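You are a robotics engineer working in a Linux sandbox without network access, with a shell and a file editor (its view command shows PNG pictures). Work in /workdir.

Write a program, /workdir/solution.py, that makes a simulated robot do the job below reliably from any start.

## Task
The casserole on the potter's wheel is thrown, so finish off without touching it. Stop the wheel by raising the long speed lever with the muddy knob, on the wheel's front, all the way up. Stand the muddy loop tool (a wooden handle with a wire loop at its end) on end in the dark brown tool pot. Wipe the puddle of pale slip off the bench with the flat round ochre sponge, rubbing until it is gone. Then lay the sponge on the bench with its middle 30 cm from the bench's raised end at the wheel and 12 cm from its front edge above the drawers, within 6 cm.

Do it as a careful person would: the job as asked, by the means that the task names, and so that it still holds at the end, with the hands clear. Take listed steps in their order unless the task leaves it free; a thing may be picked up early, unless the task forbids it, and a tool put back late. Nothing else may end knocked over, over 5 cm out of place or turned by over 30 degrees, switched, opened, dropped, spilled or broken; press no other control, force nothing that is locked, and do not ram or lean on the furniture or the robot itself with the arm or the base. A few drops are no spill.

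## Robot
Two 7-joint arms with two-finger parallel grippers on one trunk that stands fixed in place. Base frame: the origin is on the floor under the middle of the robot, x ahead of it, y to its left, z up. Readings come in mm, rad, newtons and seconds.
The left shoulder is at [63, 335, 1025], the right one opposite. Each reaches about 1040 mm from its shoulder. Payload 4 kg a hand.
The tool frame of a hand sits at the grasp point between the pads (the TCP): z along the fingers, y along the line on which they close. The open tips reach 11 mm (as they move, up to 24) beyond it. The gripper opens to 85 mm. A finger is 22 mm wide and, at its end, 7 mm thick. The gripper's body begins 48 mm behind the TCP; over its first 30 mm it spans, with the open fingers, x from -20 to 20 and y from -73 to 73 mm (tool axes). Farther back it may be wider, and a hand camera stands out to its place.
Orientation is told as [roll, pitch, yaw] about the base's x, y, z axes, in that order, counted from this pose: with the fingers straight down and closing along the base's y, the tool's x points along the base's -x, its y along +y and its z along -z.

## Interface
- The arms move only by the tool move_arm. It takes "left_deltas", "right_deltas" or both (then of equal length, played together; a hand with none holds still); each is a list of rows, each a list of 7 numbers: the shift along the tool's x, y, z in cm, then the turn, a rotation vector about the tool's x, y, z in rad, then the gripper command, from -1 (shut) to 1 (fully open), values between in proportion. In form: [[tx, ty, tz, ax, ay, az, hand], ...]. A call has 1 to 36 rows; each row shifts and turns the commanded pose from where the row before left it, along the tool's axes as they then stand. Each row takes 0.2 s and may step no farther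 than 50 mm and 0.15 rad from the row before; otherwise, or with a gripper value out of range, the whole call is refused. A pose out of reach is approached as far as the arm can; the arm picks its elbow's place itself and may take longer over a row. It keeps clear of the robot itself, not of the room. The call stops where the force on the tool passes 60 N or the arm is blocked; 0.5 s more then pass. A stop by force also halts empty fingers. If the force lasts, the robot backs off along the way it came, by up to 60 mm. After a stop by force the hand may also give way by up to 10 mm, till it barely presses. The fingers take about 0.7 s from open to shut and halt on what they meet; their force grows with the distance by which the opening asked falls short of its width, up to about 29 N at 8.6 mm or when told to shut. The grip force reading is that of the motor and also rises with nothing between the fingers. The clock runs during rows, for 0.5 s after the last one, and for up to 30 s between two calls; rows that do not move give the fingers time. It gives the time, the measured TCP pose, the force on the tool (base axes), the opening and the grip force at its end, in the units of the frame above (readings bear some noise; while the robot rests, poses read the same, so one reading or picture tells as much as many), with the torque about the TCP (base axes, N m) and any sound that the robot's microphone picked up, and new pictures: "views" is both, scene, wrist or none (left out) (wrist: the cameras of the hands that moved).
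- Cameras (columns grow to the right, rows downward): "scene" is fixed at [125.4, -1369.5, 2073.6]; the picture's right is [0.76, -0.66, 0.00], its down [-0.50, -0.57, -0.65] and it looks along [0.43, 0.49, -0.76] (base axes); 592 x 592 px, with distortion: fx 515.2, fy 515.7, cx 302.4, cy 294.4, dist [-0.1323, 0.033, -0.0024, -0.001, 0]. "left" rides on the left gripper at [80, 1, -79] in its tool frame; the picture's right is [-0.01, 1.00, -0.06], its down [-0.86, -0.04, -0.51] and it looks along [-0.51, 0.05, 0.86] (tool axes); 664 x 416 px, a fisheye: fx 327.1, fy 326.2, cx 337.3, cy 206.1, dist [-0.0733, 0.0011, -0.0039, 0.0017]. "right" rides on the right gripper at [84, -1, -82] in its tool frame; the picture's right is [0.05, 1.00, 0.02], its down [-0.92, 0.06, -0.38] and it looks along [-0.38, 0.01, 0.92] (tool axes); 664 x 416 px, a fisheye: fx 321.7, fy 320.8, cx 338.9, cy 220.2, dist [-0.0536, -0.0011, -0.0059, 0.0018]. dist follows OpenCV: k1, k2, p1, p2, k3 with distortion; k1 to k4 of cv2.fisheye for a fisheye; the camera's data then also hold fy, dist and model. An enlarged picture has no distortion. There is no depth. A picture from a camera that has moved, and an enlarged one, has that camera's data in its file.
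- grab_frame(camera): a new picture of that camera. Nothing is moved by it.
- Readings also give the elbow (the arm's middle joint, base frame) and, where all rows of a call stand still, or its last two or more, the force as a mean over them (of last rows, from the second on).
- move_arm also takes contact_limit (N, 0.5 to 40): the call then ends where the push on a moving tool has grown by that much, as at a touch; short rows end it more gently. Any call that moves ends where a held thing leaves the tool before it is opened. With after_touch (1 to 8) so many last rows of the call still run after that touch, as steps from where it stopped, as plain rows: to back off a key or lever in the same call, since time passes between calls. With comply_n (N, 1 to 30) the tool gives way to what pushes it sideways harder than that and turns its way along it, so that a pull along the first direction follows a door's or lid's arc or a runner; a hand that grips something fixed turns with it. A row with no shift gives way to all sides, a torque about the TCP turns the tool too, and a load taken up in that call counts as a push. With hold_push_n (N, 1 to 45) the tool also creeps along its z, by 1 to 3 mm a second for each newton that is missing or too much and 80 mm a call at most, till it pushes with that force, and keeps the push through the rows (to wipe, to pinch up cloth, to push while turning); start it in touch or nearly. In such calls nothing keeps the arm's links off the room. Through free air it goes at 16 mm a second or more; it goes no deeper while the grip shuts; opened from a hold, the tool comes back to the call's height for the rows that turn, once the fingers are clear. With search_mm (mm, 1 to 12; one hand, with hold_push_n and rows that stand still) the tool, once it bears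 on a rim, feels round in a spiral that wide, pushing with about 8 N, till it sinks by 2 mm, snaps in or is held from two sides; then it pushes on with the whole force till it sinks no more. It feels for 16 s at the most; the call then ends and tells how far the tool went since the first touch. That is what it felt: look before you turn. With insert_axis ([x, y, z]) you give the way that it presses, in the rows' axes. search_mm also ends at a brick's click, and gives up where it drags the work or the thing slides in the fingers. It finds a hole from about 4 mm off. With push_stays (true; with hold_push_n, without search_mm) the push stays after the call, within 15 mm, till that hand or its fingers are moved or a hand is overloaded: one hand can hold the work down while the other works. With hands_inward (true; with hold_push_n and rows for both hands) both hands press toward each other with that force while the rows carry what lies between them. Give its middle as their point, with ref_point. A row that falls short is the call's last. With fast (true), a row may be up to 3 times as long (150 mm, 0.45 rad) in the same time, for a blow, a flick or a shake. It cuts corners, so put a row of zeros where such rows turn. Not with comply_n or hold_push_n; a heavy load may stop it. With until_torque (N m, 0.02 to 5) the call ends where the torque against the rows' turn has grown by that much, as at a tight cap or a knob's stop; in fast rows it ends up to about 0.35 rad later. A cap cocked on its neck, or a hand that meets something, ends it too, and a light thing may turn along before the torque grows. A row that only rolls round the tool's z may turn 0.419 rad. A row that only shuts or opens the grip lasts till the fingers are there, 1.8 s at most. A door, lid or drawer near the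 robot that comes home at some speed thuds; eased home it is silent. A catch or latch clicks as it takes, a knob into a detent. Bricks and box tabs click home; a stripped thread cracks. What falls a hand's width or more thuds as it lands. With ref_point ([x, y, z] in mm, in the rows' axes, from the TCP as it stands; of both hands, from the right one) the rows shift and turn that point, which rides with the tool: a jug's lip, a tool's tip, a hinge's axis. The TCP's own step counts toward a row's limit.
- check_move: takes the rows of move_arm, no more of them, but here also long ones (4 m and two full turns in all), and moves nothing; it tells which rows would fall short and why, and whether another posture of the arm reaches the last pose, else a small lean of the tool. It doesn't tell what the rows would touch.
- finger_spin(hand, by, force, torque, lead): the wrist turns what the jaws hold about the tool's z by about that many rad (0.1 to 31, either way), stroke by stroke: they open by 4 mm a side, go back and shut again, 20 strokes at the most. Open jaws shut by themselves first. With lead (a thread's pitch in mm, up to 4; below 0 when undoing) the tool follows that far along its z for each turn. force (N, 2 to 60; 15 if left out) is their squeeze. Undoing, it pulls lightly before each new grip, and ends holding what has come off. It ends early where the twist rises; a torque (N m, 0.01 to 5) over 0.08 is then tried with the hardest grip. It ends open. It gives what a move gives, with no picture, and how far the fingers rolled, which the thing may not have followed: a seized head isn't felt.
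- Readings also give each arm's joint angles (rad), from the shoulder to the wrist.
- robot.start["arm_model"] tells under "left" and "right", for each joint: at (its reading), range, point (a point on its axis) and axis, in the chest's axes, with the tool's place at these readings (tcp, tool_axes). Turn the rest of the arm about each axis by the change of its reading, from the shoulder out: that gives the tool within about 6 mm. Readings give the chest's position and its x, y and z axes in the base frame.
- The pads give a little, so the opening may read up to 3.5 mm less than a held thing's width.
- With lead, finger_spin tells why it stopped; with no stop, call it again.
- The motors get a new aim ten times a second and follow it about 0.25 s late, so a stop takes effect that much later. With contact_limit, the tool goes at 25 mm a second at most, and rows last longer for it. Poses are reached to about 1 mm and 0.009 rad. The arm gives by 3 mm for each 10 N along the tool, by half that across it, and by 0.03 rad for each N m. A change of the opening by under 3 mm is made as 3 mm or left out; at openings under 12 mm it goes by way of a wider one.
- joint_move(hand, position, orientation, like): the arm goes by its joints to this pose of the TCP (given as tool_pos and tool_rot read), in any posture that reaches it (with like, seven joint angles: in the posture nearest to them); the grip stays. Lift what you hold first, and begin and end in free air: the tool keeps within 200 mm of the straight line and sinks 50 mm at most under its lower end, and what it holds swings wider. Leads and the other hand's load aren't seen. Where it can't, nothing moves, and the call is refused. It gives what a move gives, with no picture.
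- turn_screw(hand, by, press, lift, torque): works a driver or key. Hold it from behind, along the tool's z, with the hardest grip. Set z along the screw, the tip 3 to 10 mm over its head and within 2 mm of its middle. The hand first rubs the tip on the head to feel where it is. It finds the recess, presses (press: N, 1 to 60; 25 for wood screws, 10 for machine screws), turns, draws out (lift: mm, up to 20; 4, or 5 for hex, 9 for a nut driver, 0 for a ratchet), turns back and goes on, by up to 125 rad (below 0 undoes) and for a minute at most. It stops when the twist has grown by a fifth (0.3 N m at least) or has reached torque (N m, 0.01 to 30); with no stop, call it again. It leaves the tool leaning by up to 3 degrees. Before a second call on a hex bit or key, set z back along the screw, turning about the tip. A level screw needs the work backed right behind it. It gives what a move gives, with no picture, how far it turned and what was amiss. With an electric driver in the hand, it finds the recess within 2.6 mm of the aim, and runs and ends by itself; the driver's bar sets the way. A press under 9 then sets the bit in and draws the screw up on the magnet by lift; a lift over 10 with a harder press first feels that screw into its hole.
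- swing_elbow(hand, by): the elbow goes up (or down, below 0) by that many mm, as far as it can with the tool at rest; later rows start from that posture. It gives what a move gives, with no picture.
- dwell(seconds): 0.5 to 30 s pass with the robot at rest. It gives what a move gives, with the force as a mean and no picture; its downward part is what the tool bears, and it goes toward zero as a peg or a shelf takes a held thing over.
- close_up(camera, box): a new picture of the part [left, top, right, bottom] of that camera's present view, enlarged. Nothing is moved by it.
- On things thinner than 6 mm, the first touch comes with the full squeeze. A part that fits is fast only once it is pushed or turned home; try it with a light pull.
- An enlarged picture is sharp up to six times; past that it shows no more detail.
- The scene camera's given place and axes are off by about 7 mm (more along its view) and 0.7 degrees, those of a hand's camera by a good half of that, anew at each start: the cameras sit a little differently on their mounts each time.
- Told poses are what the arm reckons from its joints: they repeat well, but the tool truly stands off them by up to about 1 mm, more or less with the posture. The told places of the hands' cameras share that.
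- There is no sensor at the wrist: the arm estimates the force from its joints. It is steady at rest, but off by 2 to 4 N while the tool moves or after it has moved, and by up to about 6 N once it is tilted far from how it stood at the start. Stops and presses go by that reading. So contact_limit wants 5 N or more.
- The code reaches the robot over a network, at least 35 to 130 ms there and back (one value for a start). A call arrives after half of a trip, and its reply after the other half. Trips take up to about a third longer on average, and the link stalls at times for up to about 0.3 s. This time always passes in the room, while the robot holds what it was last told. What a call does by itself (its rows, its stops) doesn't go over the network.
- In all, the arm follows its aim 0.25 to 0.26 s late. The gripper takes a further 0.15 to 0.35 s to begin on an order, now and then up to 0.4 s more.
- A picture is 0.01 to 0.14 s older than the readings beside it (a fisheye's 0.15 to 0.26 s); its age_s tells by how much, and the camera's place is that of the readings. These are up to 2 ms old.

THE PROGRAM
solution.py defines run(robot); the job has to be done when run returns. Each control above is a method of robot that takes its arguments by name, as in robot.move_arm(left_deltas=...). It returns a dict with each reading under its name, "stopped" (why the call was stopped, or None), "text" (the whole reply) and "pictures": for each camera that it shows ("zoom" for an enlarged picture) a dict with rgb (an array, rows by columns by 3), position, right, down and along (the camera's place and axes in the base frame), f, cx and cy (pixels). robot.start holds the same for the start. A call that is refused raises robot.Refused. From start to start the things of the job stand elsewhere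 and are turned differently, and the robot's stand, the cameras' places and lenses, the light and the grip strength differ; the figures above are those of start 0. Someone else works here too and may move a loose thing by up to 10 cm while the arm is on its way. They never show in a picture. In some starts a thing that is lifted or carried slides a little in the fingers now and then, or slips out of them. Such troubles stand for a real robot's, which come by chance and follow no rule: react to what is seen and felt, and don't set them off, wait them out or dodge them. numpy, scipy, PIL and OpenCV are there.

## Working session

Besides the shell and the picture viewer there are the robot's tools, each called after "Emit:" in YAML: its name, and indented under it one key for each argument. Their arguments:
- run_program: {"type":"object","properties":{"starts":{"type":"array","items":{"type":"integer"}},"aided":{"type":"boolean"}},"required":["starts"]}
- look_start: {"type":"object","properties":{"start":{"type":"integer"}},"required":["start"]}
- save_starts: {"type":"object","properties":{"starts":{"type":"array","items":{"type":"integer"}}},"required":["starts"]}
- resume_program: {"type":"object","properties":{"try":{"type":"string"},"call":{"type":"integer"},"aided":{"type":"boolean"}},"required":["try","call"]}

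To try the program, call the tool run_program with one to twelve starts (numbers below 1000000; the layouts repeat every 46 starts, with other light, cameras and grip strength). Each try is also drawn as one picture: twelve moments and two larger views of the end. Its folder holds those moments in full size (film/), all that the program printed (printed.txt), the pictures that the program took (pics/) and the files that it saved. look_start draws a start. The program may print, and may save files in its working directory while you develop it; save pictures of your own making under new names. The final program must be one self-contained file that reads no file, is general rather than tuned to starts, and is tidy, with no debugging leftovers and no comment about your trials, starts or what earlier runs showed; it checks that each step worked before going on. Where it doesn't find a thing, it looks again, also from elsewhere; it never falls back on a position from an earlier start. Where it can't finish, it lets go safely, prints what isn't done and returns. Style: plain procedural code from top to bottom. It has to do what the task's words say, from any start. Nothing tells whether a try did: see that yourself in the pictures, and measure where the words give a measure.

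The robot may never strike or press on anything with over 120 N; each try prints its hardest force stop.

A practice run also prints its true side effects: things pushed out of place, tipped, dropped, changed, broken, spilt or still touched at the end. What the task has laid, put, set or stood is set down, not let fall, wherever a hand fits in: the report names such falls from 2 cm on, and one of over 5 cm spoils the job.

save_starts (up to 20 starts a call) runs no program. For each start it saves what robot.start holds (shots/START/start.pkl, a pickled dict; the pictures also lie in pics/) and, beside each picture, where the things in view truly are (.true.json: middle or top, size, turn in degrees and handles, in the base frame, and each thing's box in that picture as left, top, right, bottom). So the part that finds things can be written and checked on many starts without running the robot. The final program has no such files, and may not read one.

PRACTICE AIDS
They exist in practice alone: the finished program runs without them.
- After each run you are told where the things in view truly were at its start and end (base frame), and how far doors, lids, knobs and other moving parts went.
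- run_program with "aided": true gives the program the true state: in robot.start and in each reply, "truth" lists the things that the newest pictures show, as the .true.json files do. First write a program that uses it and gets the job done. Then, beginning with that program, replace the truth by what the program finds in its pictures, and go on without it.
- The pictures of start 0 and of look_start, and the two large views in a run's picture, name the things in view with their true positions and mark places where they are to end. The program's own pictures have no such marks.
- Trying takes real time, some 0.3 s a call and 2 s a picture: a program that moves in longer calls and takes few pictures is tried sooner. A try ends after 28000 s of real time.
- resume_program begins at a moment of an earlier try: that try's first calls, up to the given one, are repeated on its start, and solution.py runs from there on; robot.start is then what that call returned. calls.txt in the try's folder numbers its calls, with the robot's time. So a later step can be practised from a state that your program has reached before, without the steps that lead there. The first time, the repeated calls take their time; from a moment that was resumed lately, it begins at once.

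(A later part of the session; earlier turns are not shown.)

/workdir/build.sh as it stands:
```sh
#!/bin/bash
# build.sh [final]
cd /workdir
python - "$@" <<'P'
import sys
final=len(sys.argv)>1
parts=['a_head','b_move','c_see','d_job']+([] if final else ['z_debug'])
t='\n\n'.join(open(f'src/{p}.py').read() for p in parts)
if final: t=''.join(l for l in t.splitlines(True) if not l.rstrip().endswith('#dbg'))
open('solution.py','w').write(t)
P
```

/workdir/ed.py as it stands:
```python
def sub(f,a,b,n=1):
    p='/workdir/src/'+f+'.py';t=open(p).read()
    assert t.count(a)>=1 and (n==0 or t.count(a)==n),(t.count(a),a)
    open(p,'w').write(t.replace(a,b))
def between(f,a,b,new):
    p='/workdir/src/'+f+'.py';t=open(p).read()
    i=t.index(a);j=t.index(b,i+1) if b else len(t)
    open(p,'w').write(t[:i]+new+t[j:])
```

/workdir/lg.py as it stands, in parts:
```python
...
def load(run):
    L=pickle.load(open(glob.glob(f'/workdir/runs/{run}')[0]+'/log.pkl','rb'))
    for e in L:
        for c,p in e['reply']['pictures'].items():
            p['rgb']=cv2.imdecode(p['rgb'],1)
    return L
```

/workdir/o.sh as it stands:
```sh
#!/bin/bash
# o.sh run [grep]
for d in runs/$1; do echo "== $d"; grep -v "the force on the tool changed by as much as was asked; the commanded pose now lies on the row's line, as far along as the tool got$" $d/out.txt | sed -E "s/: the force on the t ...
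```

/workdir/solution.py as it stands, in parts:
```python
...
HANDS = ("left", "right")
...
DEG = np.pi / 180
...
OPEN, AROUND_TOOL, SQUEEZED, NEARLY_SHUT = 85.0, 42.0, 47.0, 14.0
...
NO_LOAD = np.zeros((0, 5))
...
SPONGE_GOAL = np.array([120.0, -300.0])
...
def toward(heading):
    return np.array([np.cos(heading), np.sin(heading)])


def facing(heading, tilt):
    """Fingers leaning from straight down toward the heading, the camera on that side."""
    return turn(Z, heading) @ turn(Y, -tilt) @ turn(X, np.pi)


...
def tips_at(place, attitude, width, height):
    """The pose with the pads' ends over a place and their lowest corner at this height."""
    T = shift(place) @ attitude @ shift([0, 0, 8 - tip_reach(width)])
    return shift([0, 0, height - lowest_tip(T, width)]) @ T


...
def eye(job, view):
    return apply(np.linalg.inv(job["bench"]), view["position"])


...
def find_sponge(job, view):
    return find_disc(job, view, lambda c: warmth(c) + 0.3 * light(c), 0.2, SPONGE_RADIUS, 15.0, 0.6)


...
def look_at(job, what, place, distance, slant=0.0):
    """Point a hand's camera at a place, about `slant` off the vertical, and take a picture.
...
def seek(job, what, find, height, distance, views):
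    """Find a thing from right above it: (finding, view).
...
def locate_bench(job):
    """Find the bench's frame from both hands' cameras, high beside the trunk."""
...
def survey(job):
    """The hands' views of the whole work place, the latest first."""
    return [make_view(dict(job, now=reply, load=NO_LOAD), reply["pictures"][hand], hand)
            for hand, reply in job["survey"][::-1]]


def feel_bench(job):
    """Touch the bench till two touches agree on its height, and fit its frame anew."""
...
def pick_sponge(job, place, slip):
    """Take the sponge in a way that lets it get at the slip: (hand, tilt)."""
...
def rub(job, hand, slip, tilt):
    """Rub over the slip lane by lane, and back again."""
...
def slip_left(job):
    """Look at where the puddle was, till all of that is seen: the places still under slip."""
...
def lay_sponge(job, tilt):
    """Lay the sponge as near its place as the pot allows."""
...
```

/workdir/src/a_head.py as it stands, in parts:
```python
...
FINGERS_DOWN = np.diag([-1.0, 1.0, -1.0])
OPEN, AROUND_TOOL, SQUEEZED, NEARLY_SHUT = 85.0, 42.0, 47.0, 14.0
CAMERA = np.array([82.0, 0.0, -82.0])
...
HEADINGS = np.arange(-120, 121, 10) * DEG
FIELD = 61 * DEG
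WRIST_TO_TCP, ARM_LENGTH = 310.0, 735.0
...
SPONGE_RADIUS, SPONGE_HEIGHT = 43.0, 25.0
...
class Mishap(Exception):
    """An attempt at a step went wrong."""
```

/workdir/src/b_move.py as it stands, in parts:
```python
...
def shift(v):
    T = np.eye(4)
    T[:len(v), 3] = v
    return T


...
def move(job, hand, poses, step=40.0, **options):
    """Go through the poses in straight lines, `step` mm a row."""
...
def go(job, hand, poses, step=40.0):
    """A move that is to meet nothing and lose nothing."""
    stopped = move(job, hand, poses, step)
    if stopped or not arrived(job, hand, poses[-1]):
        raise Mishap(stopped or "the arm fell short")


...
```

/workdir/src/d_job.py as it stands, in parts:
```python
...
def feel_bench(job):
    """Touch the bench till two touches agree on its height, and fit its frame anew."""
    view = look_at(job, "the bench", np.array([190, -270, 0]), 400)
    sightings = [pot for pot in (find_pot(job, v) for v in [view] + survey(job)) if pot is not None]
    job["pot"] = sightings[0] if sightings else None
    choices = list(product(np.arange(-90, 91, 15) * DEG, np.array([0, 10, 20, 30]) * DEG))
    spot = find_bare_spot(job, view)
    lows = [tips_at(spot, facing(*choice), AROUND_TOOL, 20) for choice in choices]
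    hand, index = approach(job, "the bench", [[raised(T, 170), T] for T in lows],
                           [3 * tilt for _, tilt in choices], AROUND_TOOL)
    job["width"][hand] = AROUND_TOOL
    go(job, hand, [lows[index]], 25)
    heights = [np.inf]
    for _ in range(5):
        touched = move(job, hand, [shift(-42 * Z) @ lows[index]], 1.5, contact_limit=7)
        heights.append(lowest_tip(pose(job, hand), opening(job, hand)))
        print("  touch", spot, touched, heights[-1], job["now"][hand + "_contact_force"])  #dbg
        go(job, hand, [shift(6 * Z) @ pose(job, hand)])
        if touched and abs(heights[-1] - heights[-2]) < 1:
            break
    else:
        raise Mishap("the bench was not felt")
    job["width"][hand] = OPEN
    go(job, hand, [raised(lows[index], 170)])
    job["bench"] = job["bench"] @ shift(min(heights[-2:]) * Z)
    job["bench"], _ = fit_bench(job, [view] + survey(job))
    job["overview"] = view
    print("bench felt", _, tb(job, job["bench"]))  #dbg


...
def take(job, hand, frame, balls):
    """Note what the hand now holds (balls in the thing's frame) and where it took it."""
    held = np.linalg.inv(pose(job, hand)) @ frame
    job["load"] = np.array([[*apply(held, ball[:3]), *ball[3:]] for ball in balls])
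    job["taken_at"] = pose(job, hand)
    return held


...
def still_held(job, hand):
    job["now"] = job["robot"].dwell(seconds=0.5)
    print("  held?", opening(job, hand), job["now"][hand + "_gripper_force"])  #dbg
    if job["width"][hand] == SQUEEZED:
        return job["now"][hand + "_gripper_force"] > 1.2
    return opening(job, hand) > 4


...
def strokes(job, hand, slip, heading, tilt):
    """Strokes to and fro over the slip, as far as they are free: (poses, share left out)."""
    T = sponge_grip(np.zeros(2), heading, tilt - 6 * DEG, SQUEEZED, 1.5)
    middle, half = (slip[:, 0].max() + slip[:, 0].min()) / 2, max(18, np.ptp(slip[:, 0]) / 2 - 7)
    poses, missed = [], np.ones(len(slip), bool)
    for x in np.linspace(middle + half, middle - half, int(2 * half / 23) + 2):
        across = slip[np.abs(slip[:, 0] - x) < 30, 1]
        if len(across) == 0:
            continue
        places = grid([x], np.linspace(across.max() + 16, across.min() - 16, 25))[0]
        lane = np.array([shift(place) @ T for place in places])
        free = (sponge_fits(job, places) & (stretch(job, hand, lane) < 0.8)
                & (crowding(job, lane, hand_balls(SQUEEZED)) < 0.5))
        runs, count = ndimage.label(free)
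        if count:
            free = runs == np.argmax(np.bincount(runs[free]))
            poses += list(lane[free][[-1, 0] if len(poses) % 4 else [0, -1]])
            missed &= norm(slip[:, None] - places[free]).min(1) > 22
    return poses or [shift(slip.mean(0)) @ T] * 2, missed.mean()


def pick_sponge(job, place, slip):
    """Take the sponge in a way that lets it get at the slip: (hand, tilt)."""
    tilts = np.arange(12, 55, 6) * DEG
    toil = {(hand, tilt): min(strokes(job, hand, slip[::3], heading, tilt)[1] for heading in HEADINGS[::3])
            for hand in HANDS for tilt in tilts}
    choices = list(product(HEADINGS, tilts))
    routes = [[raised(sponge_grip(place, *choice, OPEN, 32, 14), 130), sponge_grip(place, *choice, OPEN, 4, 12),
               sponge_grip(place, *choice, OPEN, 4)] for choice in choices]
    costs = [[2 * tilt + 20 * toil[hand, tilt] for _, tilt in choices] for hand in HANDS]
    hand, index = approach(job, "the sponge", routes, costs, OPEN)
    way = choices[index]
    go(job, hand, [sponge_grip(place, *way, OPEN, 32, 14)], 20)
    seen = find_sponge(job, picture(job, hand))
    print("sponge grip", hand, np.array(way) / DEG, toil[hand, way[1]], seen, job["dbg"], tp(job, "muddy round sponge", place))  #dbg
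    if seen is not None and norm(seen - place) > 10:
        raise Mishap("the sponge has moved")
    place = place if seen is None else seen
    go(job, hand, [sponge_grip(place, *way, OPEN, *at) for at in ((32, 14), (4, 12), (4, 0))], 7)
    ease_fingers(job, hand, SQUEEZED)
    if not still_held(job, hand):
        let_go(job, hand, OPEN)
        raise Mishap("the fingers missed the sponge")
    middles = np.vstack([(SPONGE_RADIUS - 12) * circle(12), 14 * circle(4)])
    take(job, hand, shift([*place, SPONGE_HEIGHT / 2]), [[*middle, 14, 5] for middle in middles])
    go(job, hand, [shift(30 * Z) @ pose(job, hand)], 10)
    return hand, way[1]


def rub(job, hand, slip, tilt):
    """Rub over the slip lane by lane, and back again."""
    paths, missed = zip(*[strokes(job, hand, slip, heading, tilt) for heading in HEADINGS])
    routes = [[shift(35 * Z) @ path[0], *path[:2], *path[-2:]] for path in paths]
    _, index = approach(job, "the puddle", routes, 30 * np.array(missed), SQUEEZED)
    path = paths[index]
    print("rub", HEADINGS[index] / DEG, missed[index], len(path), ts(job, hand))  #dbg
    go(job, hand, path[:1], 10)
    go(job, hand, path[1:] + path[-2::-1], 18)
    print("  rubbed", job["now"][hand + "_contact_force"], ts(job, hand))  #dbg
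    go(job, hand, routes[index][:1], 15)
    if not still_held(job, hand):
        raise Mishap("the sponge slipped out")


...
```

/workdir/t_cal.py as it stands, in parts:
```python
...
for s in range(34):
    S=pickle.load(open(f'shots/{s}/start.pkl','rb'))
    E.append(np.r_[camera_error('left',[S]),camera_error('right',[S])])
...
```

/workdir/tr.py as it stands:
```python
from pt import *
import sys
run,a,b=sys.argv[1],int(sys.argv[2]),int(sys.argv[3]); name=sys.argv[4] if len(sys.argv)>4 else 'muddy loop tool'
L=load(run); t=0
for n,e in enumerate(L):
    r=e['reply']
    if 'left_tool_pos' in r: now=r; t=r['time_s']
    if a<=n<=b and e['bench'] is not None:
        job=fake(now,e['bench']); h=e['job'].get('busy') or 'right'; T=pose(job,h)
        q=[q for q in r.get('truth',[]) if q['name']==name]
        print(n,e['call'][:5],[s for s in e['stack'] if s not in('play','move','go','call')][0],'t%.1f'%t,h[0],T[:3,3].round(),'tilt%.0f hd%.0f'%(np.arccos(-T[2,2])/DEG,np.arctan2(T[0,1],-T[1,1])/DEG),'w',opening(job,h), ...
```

View /workdir/my/a.png

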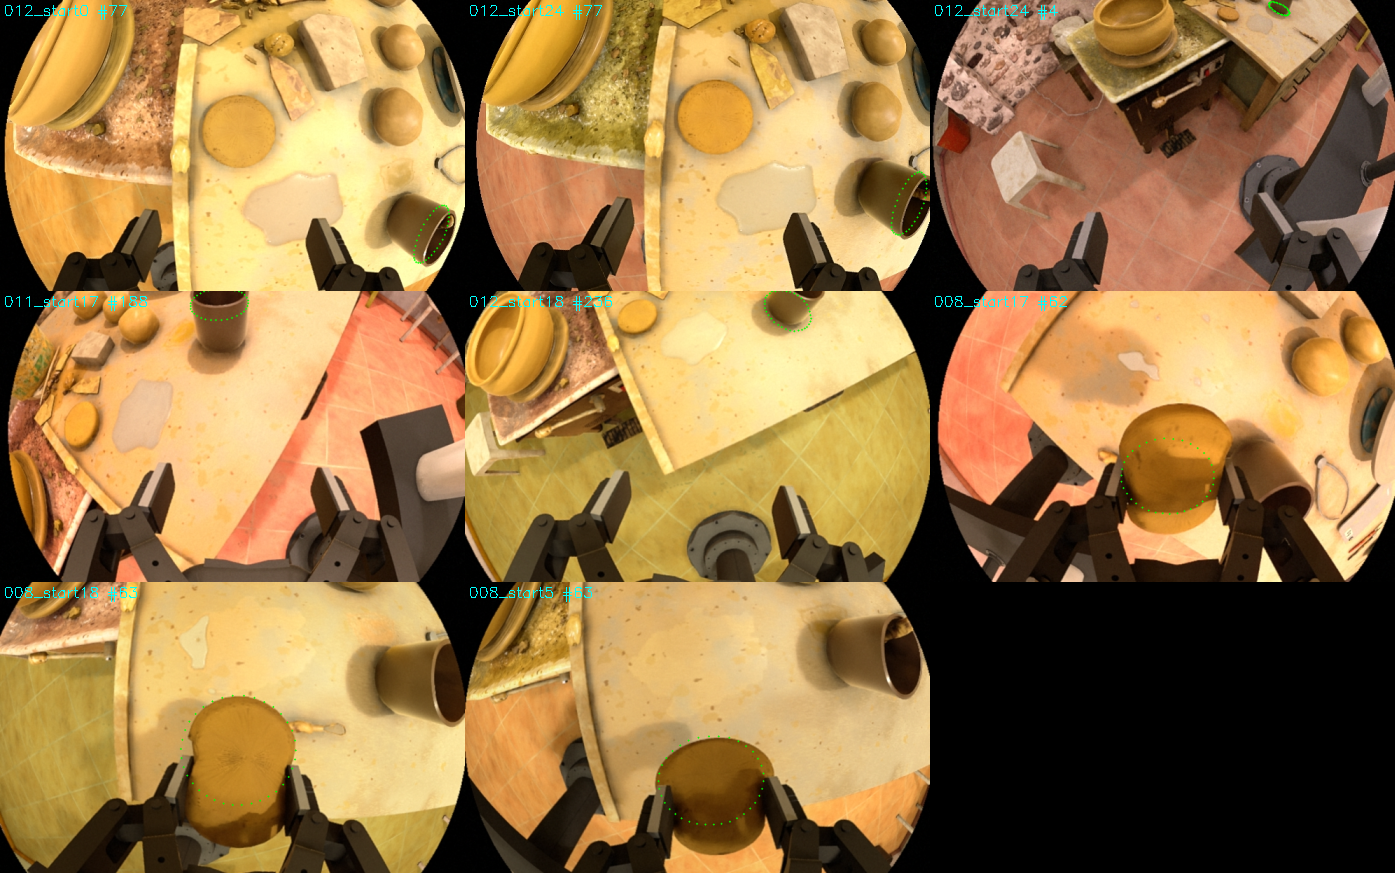

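```bash
cd /workdir && cat bx.sh; cp solution.py my/sol_012.py; cat > src/x_exp.py <<'E'
import os
PARS = {18: (4, 47, 20, 6), 64: (1, 47, 20, 6), 110: (1, 38, 20, 6), 156: (1, 38, 15, 6), 202: (1, 38, 20, 0), 248: (1, 47, 15, 0)}
def run(robot):
    global SQUEEZED, sponge_grip
    job = {"robot": robot, "now": robot.start, "attempt": 0, "bench": np.eye(4),
           "busy": None, "width": dict.fromkeys(HANDS, OPEN), "load": NO_LOAD,
           "camera_error": dict.fromkeys(HANDS, np.zeros(3)),
           "survey": [(hand, robot.start) for hand in HANDS],
           "pot": None, "pot_filled": False, "puddle": None, "taken_at": None}
    key = round(robot.start["pictures"]["scene"]["f"], 1)
    depth, SQUEEZED, off, pitch = PARS[KEYS[key]]
    print("The pars", depth, SQUEEZED, off, pitch)
    def sponge_grip(place, heading, tilt, width, height, back=0.0):
        if height == 4: height = depth
        if height == 1.5: tilt += (6 - pitch) * DEG
        return tips_at(place - (off + back) * toward(heading), facing(heading, tilt), width, height)
    locate_bench(job); feel_bench(job)
    puddle, job["overview"] = seek(job, "the puddle", find_puddle, 0, 330, [job["overview"]] + survey(job))
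    job["puddle"] = job["slip"] = puddle[::17]
    place, _ = seek(job, "the sponge", find_sponge, 0, 280, [job["overview"]] + survey(job))
    try:
        hand, tilt = pick_sponge(job, place, job["puddle"])
        for _ in range(3):
            rub(job, hand, job["puddle"], tilt)
            slip_left(job)
        lay_sponge(job, tilt)
        job["overview"] = look_at(job, "the sponge", np.append(SPONGE_GOAL, 0), 300)
        print("laid", find_sponge(job, job["overview"]))
    except Mishap as m:
        print("The attempt failed", m)
E
echo
```

```text
#!/bin/bash
cd /workdir; for p in a_head b_move c_see d_job x_exp z_debug; do cat src/$p.py; echo; echo; done > solution.py
```

Emit:
save_starts:
  starts: [64,110,156,202,248]

```text
shots/64: start.pkl, pics/000_scene.true.json, pics/000_right.true.json, pics/000_left.true.json
shots/110: start.pkl, pics/000_scene.true.json, pics/000_right.true.json, pics/000_left.true.json
shots/156: start.pkl, pics/000_scene.true.json, pics/000_right.true.json, pics/000_left.true.json
shots/202: start.pkl, pics/000_scene.true.json, pics/000_right.true.json, pics/000_left.true.json
shots/248: start.pkl, pics/000_scene.true.json, pics/000_right.true.json, pics/000_left.true.json
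```

```bash
cd /workdir && python - <<'E'
import pickle
K={round(pickle.load(open(f'shots/{s}/start.pkl','rb'))['pictures']['scene']['f'],1):s for s in (18,64,110,156,202,248)}
print(K)
t=open('src/x_exp.py').read().replace('import os','KEYS = '+repr({float(k):v for k,v in K.items()}))
open('src/x_exp.py','w').write(t)
E
./bx.sh
```

```text
{442.9: 18, 545.9: 64, 401.5: 110, 576.0: 156, 730.1: 202, 429.5: 248}
```

Emit:
run_program:
  starts: [18,64,110,156,202,248]
  aided: true

```text
start 18: the program ran to its end; ended at 123 s after 49 calls; force stops 0; side effects: sponge is still touched; picture: runs/014_start18/film.png
truly, at the start (base frame, mm): wheel speed lever middle [864.0, 231.0, 540.0], turned to 20.0 degrees (shut 0.0, open 30.0); muddy loop tool middle [747.0, -287.0, 721.0], turned -83.0 degrees; brown tool pot middle [880.0, -344.0, 771.0], turned 179.0 degrees; muddy round sponge middle [960.0, -28.0, 725.0]; pottery bench top [1039.0, -621.0, 713.0], turned -85.0 degrees
truly, at the end (base frame, mm): wheel speed lever middle [864.0, 231.0, 540.0], turned to 20.0 degrees (shut 0.0, open 30.0); muddy loop tool middle [740.0, -292.0, 721.0], turned -84.0 degrees; brown tool pot middle [880.0, -344.0, 771.0], turned 179.0 degrees; muddy round sponge middle [903.0, -33.0, 744.0]; pottery bench top [1039.0, -621.0, 713.0], turned -85.0 degrees; wet clay dab middle [921.0, 39.0, 726.0]; pointed wooden rib middle [1026.0, -86.0, 716.0], turned -85.0 degrees; dry clay scrap middle [1049.0, -18.0, 715.0], turned -107.0 degrees; dry clay scrap middle [1075.0, -35.0, 719.0], turned -111.0 degrees; small clay lump middle [1080.0, -60.0, 727.0]; dry clay crumb middle [955.0, 145.0, 635.0], turned -75.0 degrees; dry clay chip middle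 [1016.0, 104.0, 635.0], turned -85.0 degrees; plaster block middle [1087.0, -147.0, 730.0], turned -98.0 degrees; square wooden rib middle [1098.0, 32.0, 716.0], turned -85.0 degrees; dry clay crumb middle [1007.0, 131.0, 635.0], turned 15.0 degrees; dry clay chip middle [1036.0, 107.0, 635.0], turned -85.0 degrees
truly, parts that move: wheel speed lever turns from 0 (shut) to 30 (open) degrees: 20 at the start, 20 to 20 on the way, 20 at the end; calliper leg turns from 0 (shut) to 70 (open) degrees: 0 at the start, 0 to 0 on the way, 0 at the end; top bench drawer slides from 0 (shut) to 360 (open) mm: 0 at the start, 0 to 0 on the way, 0 at the end; middle bench drawer slides from 0 (shut) to 360 (open) mm: 0 at the start, 0 to 0 on the way, 0 at the end
The pars 4 47 20 6
The attempt failed the arm fell short

start 64: the program ran to its end; ended at 177 s after 75 calls; force stops 0; side effects: none; picture: runs/014_start64/film.png
truly, at the start (base frame, mm): wheel speed lever middle [864.0, 231.0, 534.0], turned to 20.0 degrees (shut 0.0, open 30.0); muddy loop tool middle [747.0, -287.0, 714.0], turned -83.0 degrees; brown tool pot middle [880.0, -344.0, 764.0], turned 179.0 degrees; muddy round sponge middle [960.0, -28.0, 718.0]; pottery bench top [1039.0, -621.0, 707.0], turned -85.0 degrees
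truly, at the end (base frame, mm): wheel speed lever middle [864.0, 231.0, 534.0], turned to 20.0 degrees (shut 0.0, open 30.0); muddy loop tool middle [729.0, -292.0, 714.0], turned -99.0 degrees; brown tool pot middle [880.0, -344.0, 764.0], turned 179.0 degrees; muddy round sponge middle [775.0, -267.0, 724.0]; pottery bench top [1039.0, -621.0, 707.0], turned -85.0 degrees; middle-sized clay ball middle [1026.0, -250.0, 738.0]; top bench drawer middle [872.0, -389.0, 567.0], slid to 0.0 (shut 0.0, open 360.0); calliper leg middle [961.0, -514.0, 715.0], turned to 0.0 degrees (shut 0.0, open 70.0); pointed wooden rib middle [1026.0, -86.0, 710.0], turned -85.0 degrees; wet clay dab middle [921.0, 39.0, 720.0]; lid callipers middle [1003.0, -527.0, 710.0], turned -85.0 degrees; plaster block middle [1087.0, -147.0, 724.0], turned -98.0 degrees
truly, parts that move: wheel speed lever turns from 0 (shut) to 30 (open) degrees: 20 at the start, 20 to 20 on the way, 20 at the end; calliper leg turns from 0 (shut) to 70 (open) degrees: 0 at the start, 0 to 0 on the way, 0 at the end; top bench drawer slides from 0 (shut) to 360 (open) mm: 0 at the start, 0 to 0 on the way, 0 at the end; banding wheel top turns from 0 (shut) to 360 (open) degrees: -0 at the start, -0 to -0 on the way, -0 at the end; middle bench drawer slides from 0 (shut) to 360 (open) mm: 0 at the start, 0 to 0 on the way, 0 at the end; wheel reverse switch turns from 0 (shut) to 24 (open) degrees: -0 at the start, -0 to -0 on the way, -0 at the end
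The pars 1 47 20 6

start 110: the program ran to its end; ended at 99 s after 43 calls; force stops 0; side effects: none; picture: runs/014_start110/film.png
truly, at the start (base frame, mm): wheel speed lever middle [864.0, 231.0, 533.0], turned to 20.0 degrees (shut 0.0, open 30.0); muddy loop tool middle [747.0, -287.0, 713.0], turned -83.0 degrees; brown tool pot middle [880.0, -344.0, 763.0], turned 179.0 degrees; muddy round sponge middle [960.0, -28.0, 717.0]; pottery bench top [1039.0, -621.0, 706.0], turned -85.0 degrees
truly, at the end (base frame, mm): wheel speed lever middle [864.0, 231.0, 533.0], turned to 20.0 degrees (shut 0.0, open 30.0); muddy loop tool middle [737.0, -291.0, 713.0], turned -82.0 degrees; brown tool pot middle [880.0, -344.0, 763.0], turned 179.0 degrees; muddy round sponge middle [815.0, -211.0, 717.0]; pottery bench top [1039.0, -621.0, 706.0], turned -85.0 degrees; wet clay dab middle [921.0, 39.0, 718.0]; pointed wooden rib middle [1026.0, -86.0, 708.0], turned -85.0 degrees; middle-sized clay ball middle [1026.0, -250.0, 736.0]; dry clay scrap middle [1049.0, -18.0, 707.0], turned -107.0 degrees; plaster block middle [1087.0, -147.0, 722.0], turned -98.0 degrees; small clay lump middle [1080.0, -60.0, 719.0]; dry clay scrap middle [1075.0, -35.0, 711.0], turned -111.0 degrees; top bench drawer middle [872.0, -389.0, 565.0], slid to 0.0 (shut 0.0, open 360.0); dry clay scrap middle [1126.0, -19.0, 712.0], turned 15.0 degrees; square wooden rib middle [1098.0, 32.0, 708.0], turned -85.0 degrees; dry clay scrap middle [1139.0, -33.0, 710.0], turned -61.0 degrees
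truly, parts that move: wheel speed lever turns from 0 (shut) to 30 (open) degrees: 20 at the start, 20 to 20 on the way, 20 at the end; calliper leg turns from 0 (shut) to 70 (open) degrees: 0 at the start, 0 to 0 on the way, 0 at the end; top bench drawer slides from 0 (shut) to 360 (open) mm: 0 at the start, 0 to 0 on the way, 0 at the end; banding wheel top turns from 0 (shut) to 360 (open) degrees: -0 at the start, -0 to -0 on the way, -0 at the end; middle bench drawer slides from 0 (shut) to 360 (open) mm: 0 at the start, 0 to 0 on the way, 0 at the end
The pars 1 38 20 6
The attempt failed stopped in row 4 (right hand): the held thing left the tool; the commanded pose is now the measured one

start 156: the program ran to its end; ended at 71 s after 34 calls; force stops 0; side effects: sponge is still touched; picture: runs/014_start156/film.png
truly, at the start (base frame, mm): wheel speed lever middle [864.0, 231.0, 543.0], turned to 20.0 degrees (shut 0.0, open 30.0); muddy loop tool middle [747.0, -287.0, 723.0], turned -83.0 degrees; brown tool pot middle [880.0, -344.0, 773.0], turned 179.0 degrees; muddy round sponge middle [960.0, -28.0, 727.0]; pottery bench top [1039.0, -621.0, 715.0], turned -85.0 degrees
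truly, at the end (base frame, mm): wheel speed lever middle [864.0, 231.0, 543.0], turned to 20.0 degrees (shut 0.0, open 30.0); muddy loop tool middle [746.0, -288.0, 723.0], turned -85.0 degrees; brown tool pot middle [880.0, -344.0, 773.0], turned 179.0 degrees; muddy round sponge middle [834.0, -126.0, 751.0]; pottery bench top [1039.0, -621.0, 715.0], turned -85.0 degrees; wet clay dab middle [921.0, 39.0, 728.0]; pointed wooden rib middle [1026.0, -86.0, 718.0], turned -85.0 degrees; middle-sized clay ball middle [1026.0, -250.0, 746.0]; dry clay scrap middle [1049.0, -18.0, 717.0], turned -107.0 degrees; plaster block middle [1087.0, -147.0, 732.0], turned -98.0 degrees; small clay lump middle [1080.0, -60.0, 729.0]; dry clay scrap middle [1075.0, -35.0, 721.0], turned -111.0 degrees; top bench drawer middle [872.0, -389.0, 575.0], slid to 0.0 (shut 0.0, open 360.0); wheel reverse switch middle [895.0, 39.0, 494.0], turned to -0.0 degrees (shut 0.0, open 24.0); dry clay scrap middle [1126.0, -19.0, 722.0], turned 15.0 degrees; dry clay chip middle [1016.0, 104.0, 637.0], turned -85.0 degrees
truly, parts that move: wheel speed lever turns from 0 (shut) to 30 (open) degrees: 20 at the start, 20 to 20 on the way, 20 at the end; calliper leg turns from 0 (shut) to 70 (open) degrees: 0 at the start, 0 to 0 on the way, 0 at the end; top bench drawer slides from 0 (shut) to 360 (open) mm: 0 at the start, 0 to 0 on the way, 0 at the end; banding wheel top turns from 0 (shut) to 360 (open) degrees: -0 at the start, -0 to -0 on the way, -0 at the end; middle bench drawer slides from 0 (shut) to 360 (open) mm: 0 at the start, 0 to 0 on the way, 0 at the end; wheel reverse switch turns from 0 (shut) to 24 (open) degrees: -0 at the start, -0 to -0 on the way, -0 at the end
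The pars 1 38 15 6
The attempt failed stopped in row 18 (right hand): the held thing left the tool; the commanded pose is now the measured one

start 202: the program ran to its end; ended at 113 s after 46 calls; force stops 0; side effects: none; picture: runs/014_start202/film.png
truly, at the start (base frame, mm): wheel speed lever middle [864.0, 231.0, 538.0], turned to 20.0 degrees (shut 0.0, open 30.0); muddy loop tool middle [747.0, -287.0, 718.0], turned -83.0 degrees; brown tool pot middle [880.0, -344.0, 768.0], turned 179.0 degrees; muddy round sponge middle [960.0, -28.0, 722.0]; pottery bench top [1039.0, -621.0, 711.0], turned -85.0 degrees
truly, at the end (base frame, mm): wheel speed lever middle [864.0, 231.0, 538.0], turned to 20.0 degrees (shut 0.0, open 30.0); muddy loop tool middle [737.0, -290.0, 719.0], turned -83.0 degrees; brown tool pot middle [880.0, -344.0, 768.0], turned 179.0 degrees; muddy round sponge middle [837.0, -25.0, 722.0]; pottery bench top [1039.0, -621.0, 711.0], turned -85.0 degrees; wet clay dab middle [921.0, 39.0, 724.0]; pointed wooden rib middle [1026.0, -86.0, 714.0], turned -85.0 degrees; middle-sized clay ball middle [1026.0, -250.0, 742.0]; dry clay scrap middle [1049.0, -18.0, 713.0], turned -107.0 degrees; small clay lump middle [1080.0, -60.0, 725.0]; dry clay scrap middle [1075.0, -35.0, 716.0], turned -111.0 degrees; plaster block middle [1087.0, -147.0, 728.0], turned -98.0 degrees; wheel reverse switch middle [895.0, 39.0, 490.0], turned to -0.0 degrees (shut 0.0, open 24.0); dry clay crumb middle [955.0, 145.0, 632.0], turned -75.0 degrees; dry clay chip middle [1016.0, 104.0, 633.0], turned -85.0 degrees; top bench drawer middle [872.0, -389.0, 571.0], slid to 0.0 (shut 0.0, open 360.0)
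truly, parts that move: wheel speed lever turns from 0 (shut) to 30 (open) degrees: 20 at the start, 20 to 20 on the way, 20 at the end; calliper leg turns from 0 (shut) to 70 (open) degrees: 0 at the start, 0 to 0 on the way, 0 at the end; top bench drawer slides from 0 (shut) to 360 (open) mm: 0 at the start, 0 to 0 on the way, 0 at the end; middle bench drawer slides from 0 (shut) to 360 (open) mm: 0 at the start, 0 to 0 on the way, 0 at the end; wheel reverse switch turns from 0 (shut) to 24 (open) degrees: -0 at the start, -0 to -0 on the way, -0 at the end
The pars 1 38 20 0
The attempt failed stopped in row 15 (right hand): the held thing left the tool; the commanded pose is now the measured one

start 248: the program ran to its end; ended at 198 s after 75 calls; force stops 0; side effects: none; picture: runs/014_start248/film.png
truly, at the start (base frame, mm): wheel speed lever middle [864.0, 231.0, 548.0], turned to 20.0 degrees (shut 0.0, open 30.0); muddy loop tool middle [747.0, -287.0, 728.0], turned -83.0 degrees; brown tool pot middle [880.0, -344.0, 778.0], turned 179.0 degrees; muddy round sponge middle [960.0, -27.0, 732.0]; pottery bench top [1039.0, -621.0, 721.0], turned -85.0 degrees
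truly, at the end (base frame, mm): wheel speed lever middle [864.0, 231.0, 548.0], turned to 20.0 degrees (shut 0.0, open 30.0); muddy loop tool middle [724.0, -294.0, 729.0], turned -82.0 degrees; brown tool pot middle [880.0, -344.0, 778.0], turned 179.0 degrees; muddy round sponge middle [772.0, -267.0, 732.0]; pottery bench top [1039.0, -621.0, 721.0], turned -85.0 degrees; middle-sized clay ball middle [1026.0, -250.0, 752.0]; top bench drawer middle [872.0, -389.0, 580.0], slid to 0.0 (shut 0.0, open 360.0); calliper leg middle [961.0, -514.0, 729.0], turned to 0.0 degrees (shut 0.0, open 70.0); pointed wooden rib middle [1026.0, -85.0, 724.0], turned -85.0 degrees; wet clay dab middle [921.0, 39.0, 733.0]; lid callipers middle [1003.0, -527.0, 723.0], turned -85.0 degrees; plaster block middle [1087.0, -147.0, 738.0], turned -98.0 degrees
truly, parts that move: wheel speed lever turns from 0 (shut) to 30 (open) degrees: 20 at the start, 20 to 20 on the way, 20 at the end; calliper leg turns from 0 (shut) to 70 (open) degrees: 0 at the start, 0 to 0 on the way, 0 at the end; top bench drawer slides from 0 (shut) to 360 (open) mm: 0 at the start, 0 to 0 on the way, 0 at the end; wheel reverse switch turns from 0 (shut) to 24 (open) degrees: -0 at the start, -0 to -0 on the way, -0 at the end; wheel power switch turns from 0 (shut) to 24 (open) degrees: 24 at the start, 24 to 24 on the way, 24 at the end; middle bench drawer slides from 0 (shut) to 360 (open) mm: 0 at the start, 0 to 0 on the way, 0 at the end
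The pars 1 47 15 0
```

```bash
cd /workdir && ./o.sh '014*' "pars|sponge grip|rub|held|slip left|wiped|fail|#" 110 | sed 's/tilt None//'; python tr.py 014_start18 40 50 "muddy round sponge"; python tr.py 014_start156 29 35 "muddy round sponge"
```

```text
== runs/014_start110
The pars 1 38 20 6
sponge grip right [10. 48.] 0.0 [329.9 -84.3] [65 68] ERR [-2.7 1.3]
 held? 39.2 5.4
rub 10.0 0.0 12 SPG [5.2 -0.7 40.7]  f 4.3
 rubbed [0.7, -3.1, 1.7] SPG [13.1 2.2 33.1]  f 6.0
 held? 38.8 3.7
 approach the wiped place right 2.5
 slip left 0 unseen 0 []
 #43 t=99.0 move_arm stopped in row 4 (right hand): the held thing left the tool
The attempt failed stopped in row 4 (right hand): the held thing left the tool
== runs/014_start156
The pars 1 38 15 6
sponge grip right [10. 48.] 0.0 [329.6 -82.7] [68 72] ERR [-1.2 0.3]
 held? 40.4 7.1
rub 10.0 0.0 12 SPG [-2.8 -0.5 39.7]  f 4.7
 #34 t=70.9 move_arm stopped in row 18 (right hand): the held thing left the tool
The attempt failed stopped in row 18 (right hand): the held thing left the tool
== runs/014_start18
The pars 4 47 20 6
sponge grip right [20. 48.] 0.0 None [0 17] ERR [1.2 0.4]
 held? 48.5 4.2
rub 20.0 0.0 10 SPG [5. -0. 37.2]  f 3.8
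 rubbed [1.0, -3.9, 5.4] SPG [13.1 2.9 30.9]  f 5.1
 held? 47.7 3.3
 approach the wiped place right 2.4
 slip left 0 unseen 0 []
rub 10.0 0.0 10 SPG [4.8 1.8 39.4]  f 2.9
 rubbed [1.1, -4.6, 4.6] SPG [13.9 4.2 32.3]  f 5.0
The attempt failed the arm fell short
== runs/014_start202
The pars 1 38 20 0
sponge grip right [10. 48.] 0.0 [329.3 -83. ] [59 62] ERR [0.8 1.9]
 held? 40.3 5.8
rub 10.0 0.0 12 SPG [4.6 -0.5 38.9]  f 4.3
 rubbed [-0.2, -5.8, 4.1] SPG [14.7 1.6 33. ]  f 5.5
 held? 39.5 4.4
 approach the wiped place right 2.4
 slip left 0 unseen 0 []
rub 10.0 0.0 12 SPG [-0.4 1.3 43.5]  f 4.2
 #46 t=112.9 move_arm stopped in row 15 (right hand): the held thing left the tool
The attempt failed stopped in row 15 (right hand): the held thing left the tool
== runs/014_start248
The pars 1 47 15 0
sponge grip right [20. 48.] 0.0 [329.9 -78.7] [43 50] ERR [-1.8 -1.8]
 held? 48.4 5.9
rub 10.0 0.0 12 SPG [3.9 0. 32.2]  f 4.6
 rubbed [2.0, -3.6, 4.4] SPG [9.9 1.2 27.8]  f 4.6
 held? 48.4 4.0
 approach the wiped place right 2.4
 slip left 0 unseen 0 []
rub 10.0 0.0 12 SPG [2.6 0.7 33.1]  f 4.4
 rubbed [-0.2, -4.3, 4.2] SPG [11.5 0.8 28.2]  f 4.5
 held? 48.4 4.3
 approach the wiped place right 2.4
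 slip left 0 unseen 0 []
rub 10.0 0.0 12 SPG [2.6 0.1 33.5]  f 4.6
 rubbed [0.7, -2.4, 3.2] SPG [11.8 1.5 28.5]  f 4.7
 held? 48.4 4.2
 approach the wiped place right 2.4
 slip left 0 unseen 0 []
== runs/014_start64
The pars 1 47 20 6
sponge grip right [10. 48.] 0.0 [331.6 -82.3] [68 70] ERR [-1.2 0.1]
 held? 47.9 4.2
rub 10.0 0.0 10 SPG [8.1 0.9 33.4]  f 4.1
 rubbed [-2.8, 0.7, 3.2] SPG [12. 1.8 31.1]  f 4.0
 held? 47.6 3.4
 approach the wiped place right 2.5
 slip left 0 unseen 0 []
rub 10.0 0.0 10 SPG [6.9 -0.3 36.9]  f 3.3
 rubbed [-2.2, 0.7, 2.9] SPG [13.7 1.1 31.6]  f 4.2
 held? 45.8 3.7
 approach the wiped place right 2.5
 slip left 0 unseen 0 []
rub 10.0 0.0 10 SPG [7. 0.1 37.6]  f 3.5
 rubbed [-3.0, -1.2, 3.4] SPG [13.2 1.3 31.9]  f 3.9
 held? 47.9 3.1
 approach the wiped place right 2.5
 slip left 0 unseen 0 []
40 dwell picture t91.1 r [ 103. -299.   38.] tilt46 hd-15 w 47.7 3.2 F [0.6, -0.4, 1.9] [ 133. -310.   15.] None 
41 grab_ picture t91.1 r [ 103. -299.   38.] tilt46 hd-15 w 47.7 3.2 F [0.6, -0.4, 1.9] [ 133. -310.   15.] None 
42 close close_up t91.1 r [ 103. -299.   38.] tilt46 hd-15 w 47.7 3.2 F [0.6, -0.4, 1.9] [ 133. -310.   15.] None 
43 move_ approach t94.9 r [242. -95.  59.] tilt42 hd10 w 47.7 2.9 F [0.6, 0.1, 0.3] [271. -91.  32.] None 
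44 move_ rub t96.3 r [242. -93.  26.] tilt42 hd10 w 48.5 4.5 F [-0.4, -1.1, 3.8] [271. -89.  10.] None 
45 move_ rub t104.2 r [ 177. -243.   23.] tilt42 hd10 w 48.5 4.4 F [2.4, -2.6, 3.6] [ 211. -241.   10.] None 
46 move_ rub t112.0 r [ 176. -172.   24.] tilt42 hd10 w 48.1 3.9 F [0.7, 2.5, 4.5] [ 209. -165.   11.] None 
47 move_ rub t119.9 r [ 242. -167.   24.] tilt42 hd10 w 48.5 5.1 F [0.1, -3.9, 5.6] [ 275. -166.    9.] None 
48 move_ rub t121.3 r [242. -99.  24.] tilt42 hd10 w 48.5 5.0 F [1.1, -4.6, 4.6] [275. -98.   9.] None 
49 move_ rub t123.2 r [240. -86.  54.] tilt42 hd10 w 47.7 2.4 F [0.3, -0.4, 0.1] [271. -81.  29.] None 
29 dwell still_held t53.5 r [304. -87.  24.] tilt48 hd10 w 40.4 7.1 F [1.9, 1.4, 0.1] [331. -83.  10.] None 
30 move_ pick_sponge t54.8 r [304. -87.  54.] tilt48 hd10 w 39.2 5.8 F [1.5, 1.0, -1.3] [330. -82.  29.] None 
31 move_ approach t57.3 r [251. -92.  59.] tilt42 hd10 w 38.8 4.7 F [1.6, 1.6, -1.7] [275. -87.  27.] None 
32 move_ rub t58.7 r [249. -91.  27.] tilt42 hd10 w 39.2 6.3 F [-0.7, 0.2, 0.8] [277. -85.   9.] None 
33 move_ rub t66.4 r [ 196. -252.   24.] tilt42 hd10 w 38.8 4.1 F [2.7, -1.3, 3.0] [ 237. -247.   15.] None 
34 move_ rub t70.9 r [ 174. -192.   22.] tilt42 hd10 w 37.2 0.1 F [1.2, 1.8, 1.1] [ 195. -168.   33.] None STOP
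```

```bash
cd /workdir && python - <<'E'
from ed import *
d='d_job'
sub('a_head','85.0, 42.0, 47.0, 14.0','85.0, 42.0, 50.0, 14.0')
sub(d,'''    go(job, hand, [sponge_grip(place, *way, OPEN, *at) for at in ((32, 14), (4, 12), (4, 0))], 7)
''','''    low = np.interp(way[1], [18 * DEG, 42 * DEG], [4, 1])
    go(job, hand, [sponge_grip(place, *way, OPEN, *at) for at in ((32, 14), (low, 12), (low, -6))], 7)
''')
sub(d,'''    take(job, hand, shift([*place, SPONGE_HEIGHT / 2]), [[*middle, 14, 5] for middle in middles])
''','''    take(job, hand, shift([*place + 4 * toward(way[0]), SPONGE_HEIGHT / 2]),
         [[*middle, 14, 5] for middle in middles])
''')
sub(d,'''    go(job, hand, path[:1], 10)
    go(job, hand, path[1:] + path[-2::-1], 18)
''','''    stopped = move(job, hand, path[:1], 10) or move(job, hand, path[1:] + path[-2::-1], 18)
''')
sub(d,'''    go(job, hand, routes[index][:1], 15)
    if not still_held(job, hand):
        raise Mishap("the sponge slipped out")
''','''    stopped = stopped or move(job, hand, routes[index][:1], 15)
    if stopped or not still_held(job, hand):
        raise Mishap(stopped or "the sponge slipped out")
''')
sub(d,'''    T = sponge_grip(np.zeros(2), heading, tilt - 6 * DEG, SQUEEZED, 1.5)
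''','''    T = sponge_grip(np.zeros(2), heading, tilt, SQUEEZED, 1.5)
''')
sub(d,'''min(strokes(job, hand, slip[::3], heading, tilt)[1] for heading in HEADINGS[::3])
''','''min(strokes(job, hand, slip[::3], heading, tilt - PRESSES[0])[1]
                             for heading in HEADINGS[::3])
''')
sub(d,'''    for _ in range(5):
        if len(job["slip"]) == 0:
            break
        rub(job, hand, job["slip"], tilt)
''','''    for press in PRESSES:
        if len(job["slip"]) == 0:
            break
        rub(job, hand, job["slip"], tilt - press)
''')
sub('a_head','''FIELD = 61''','''PRESSES = np.array([6, 6, 10, 10, 14]) * DEG
FIELD = 61''')
E
./build.sh
```

```text
(no output)
```

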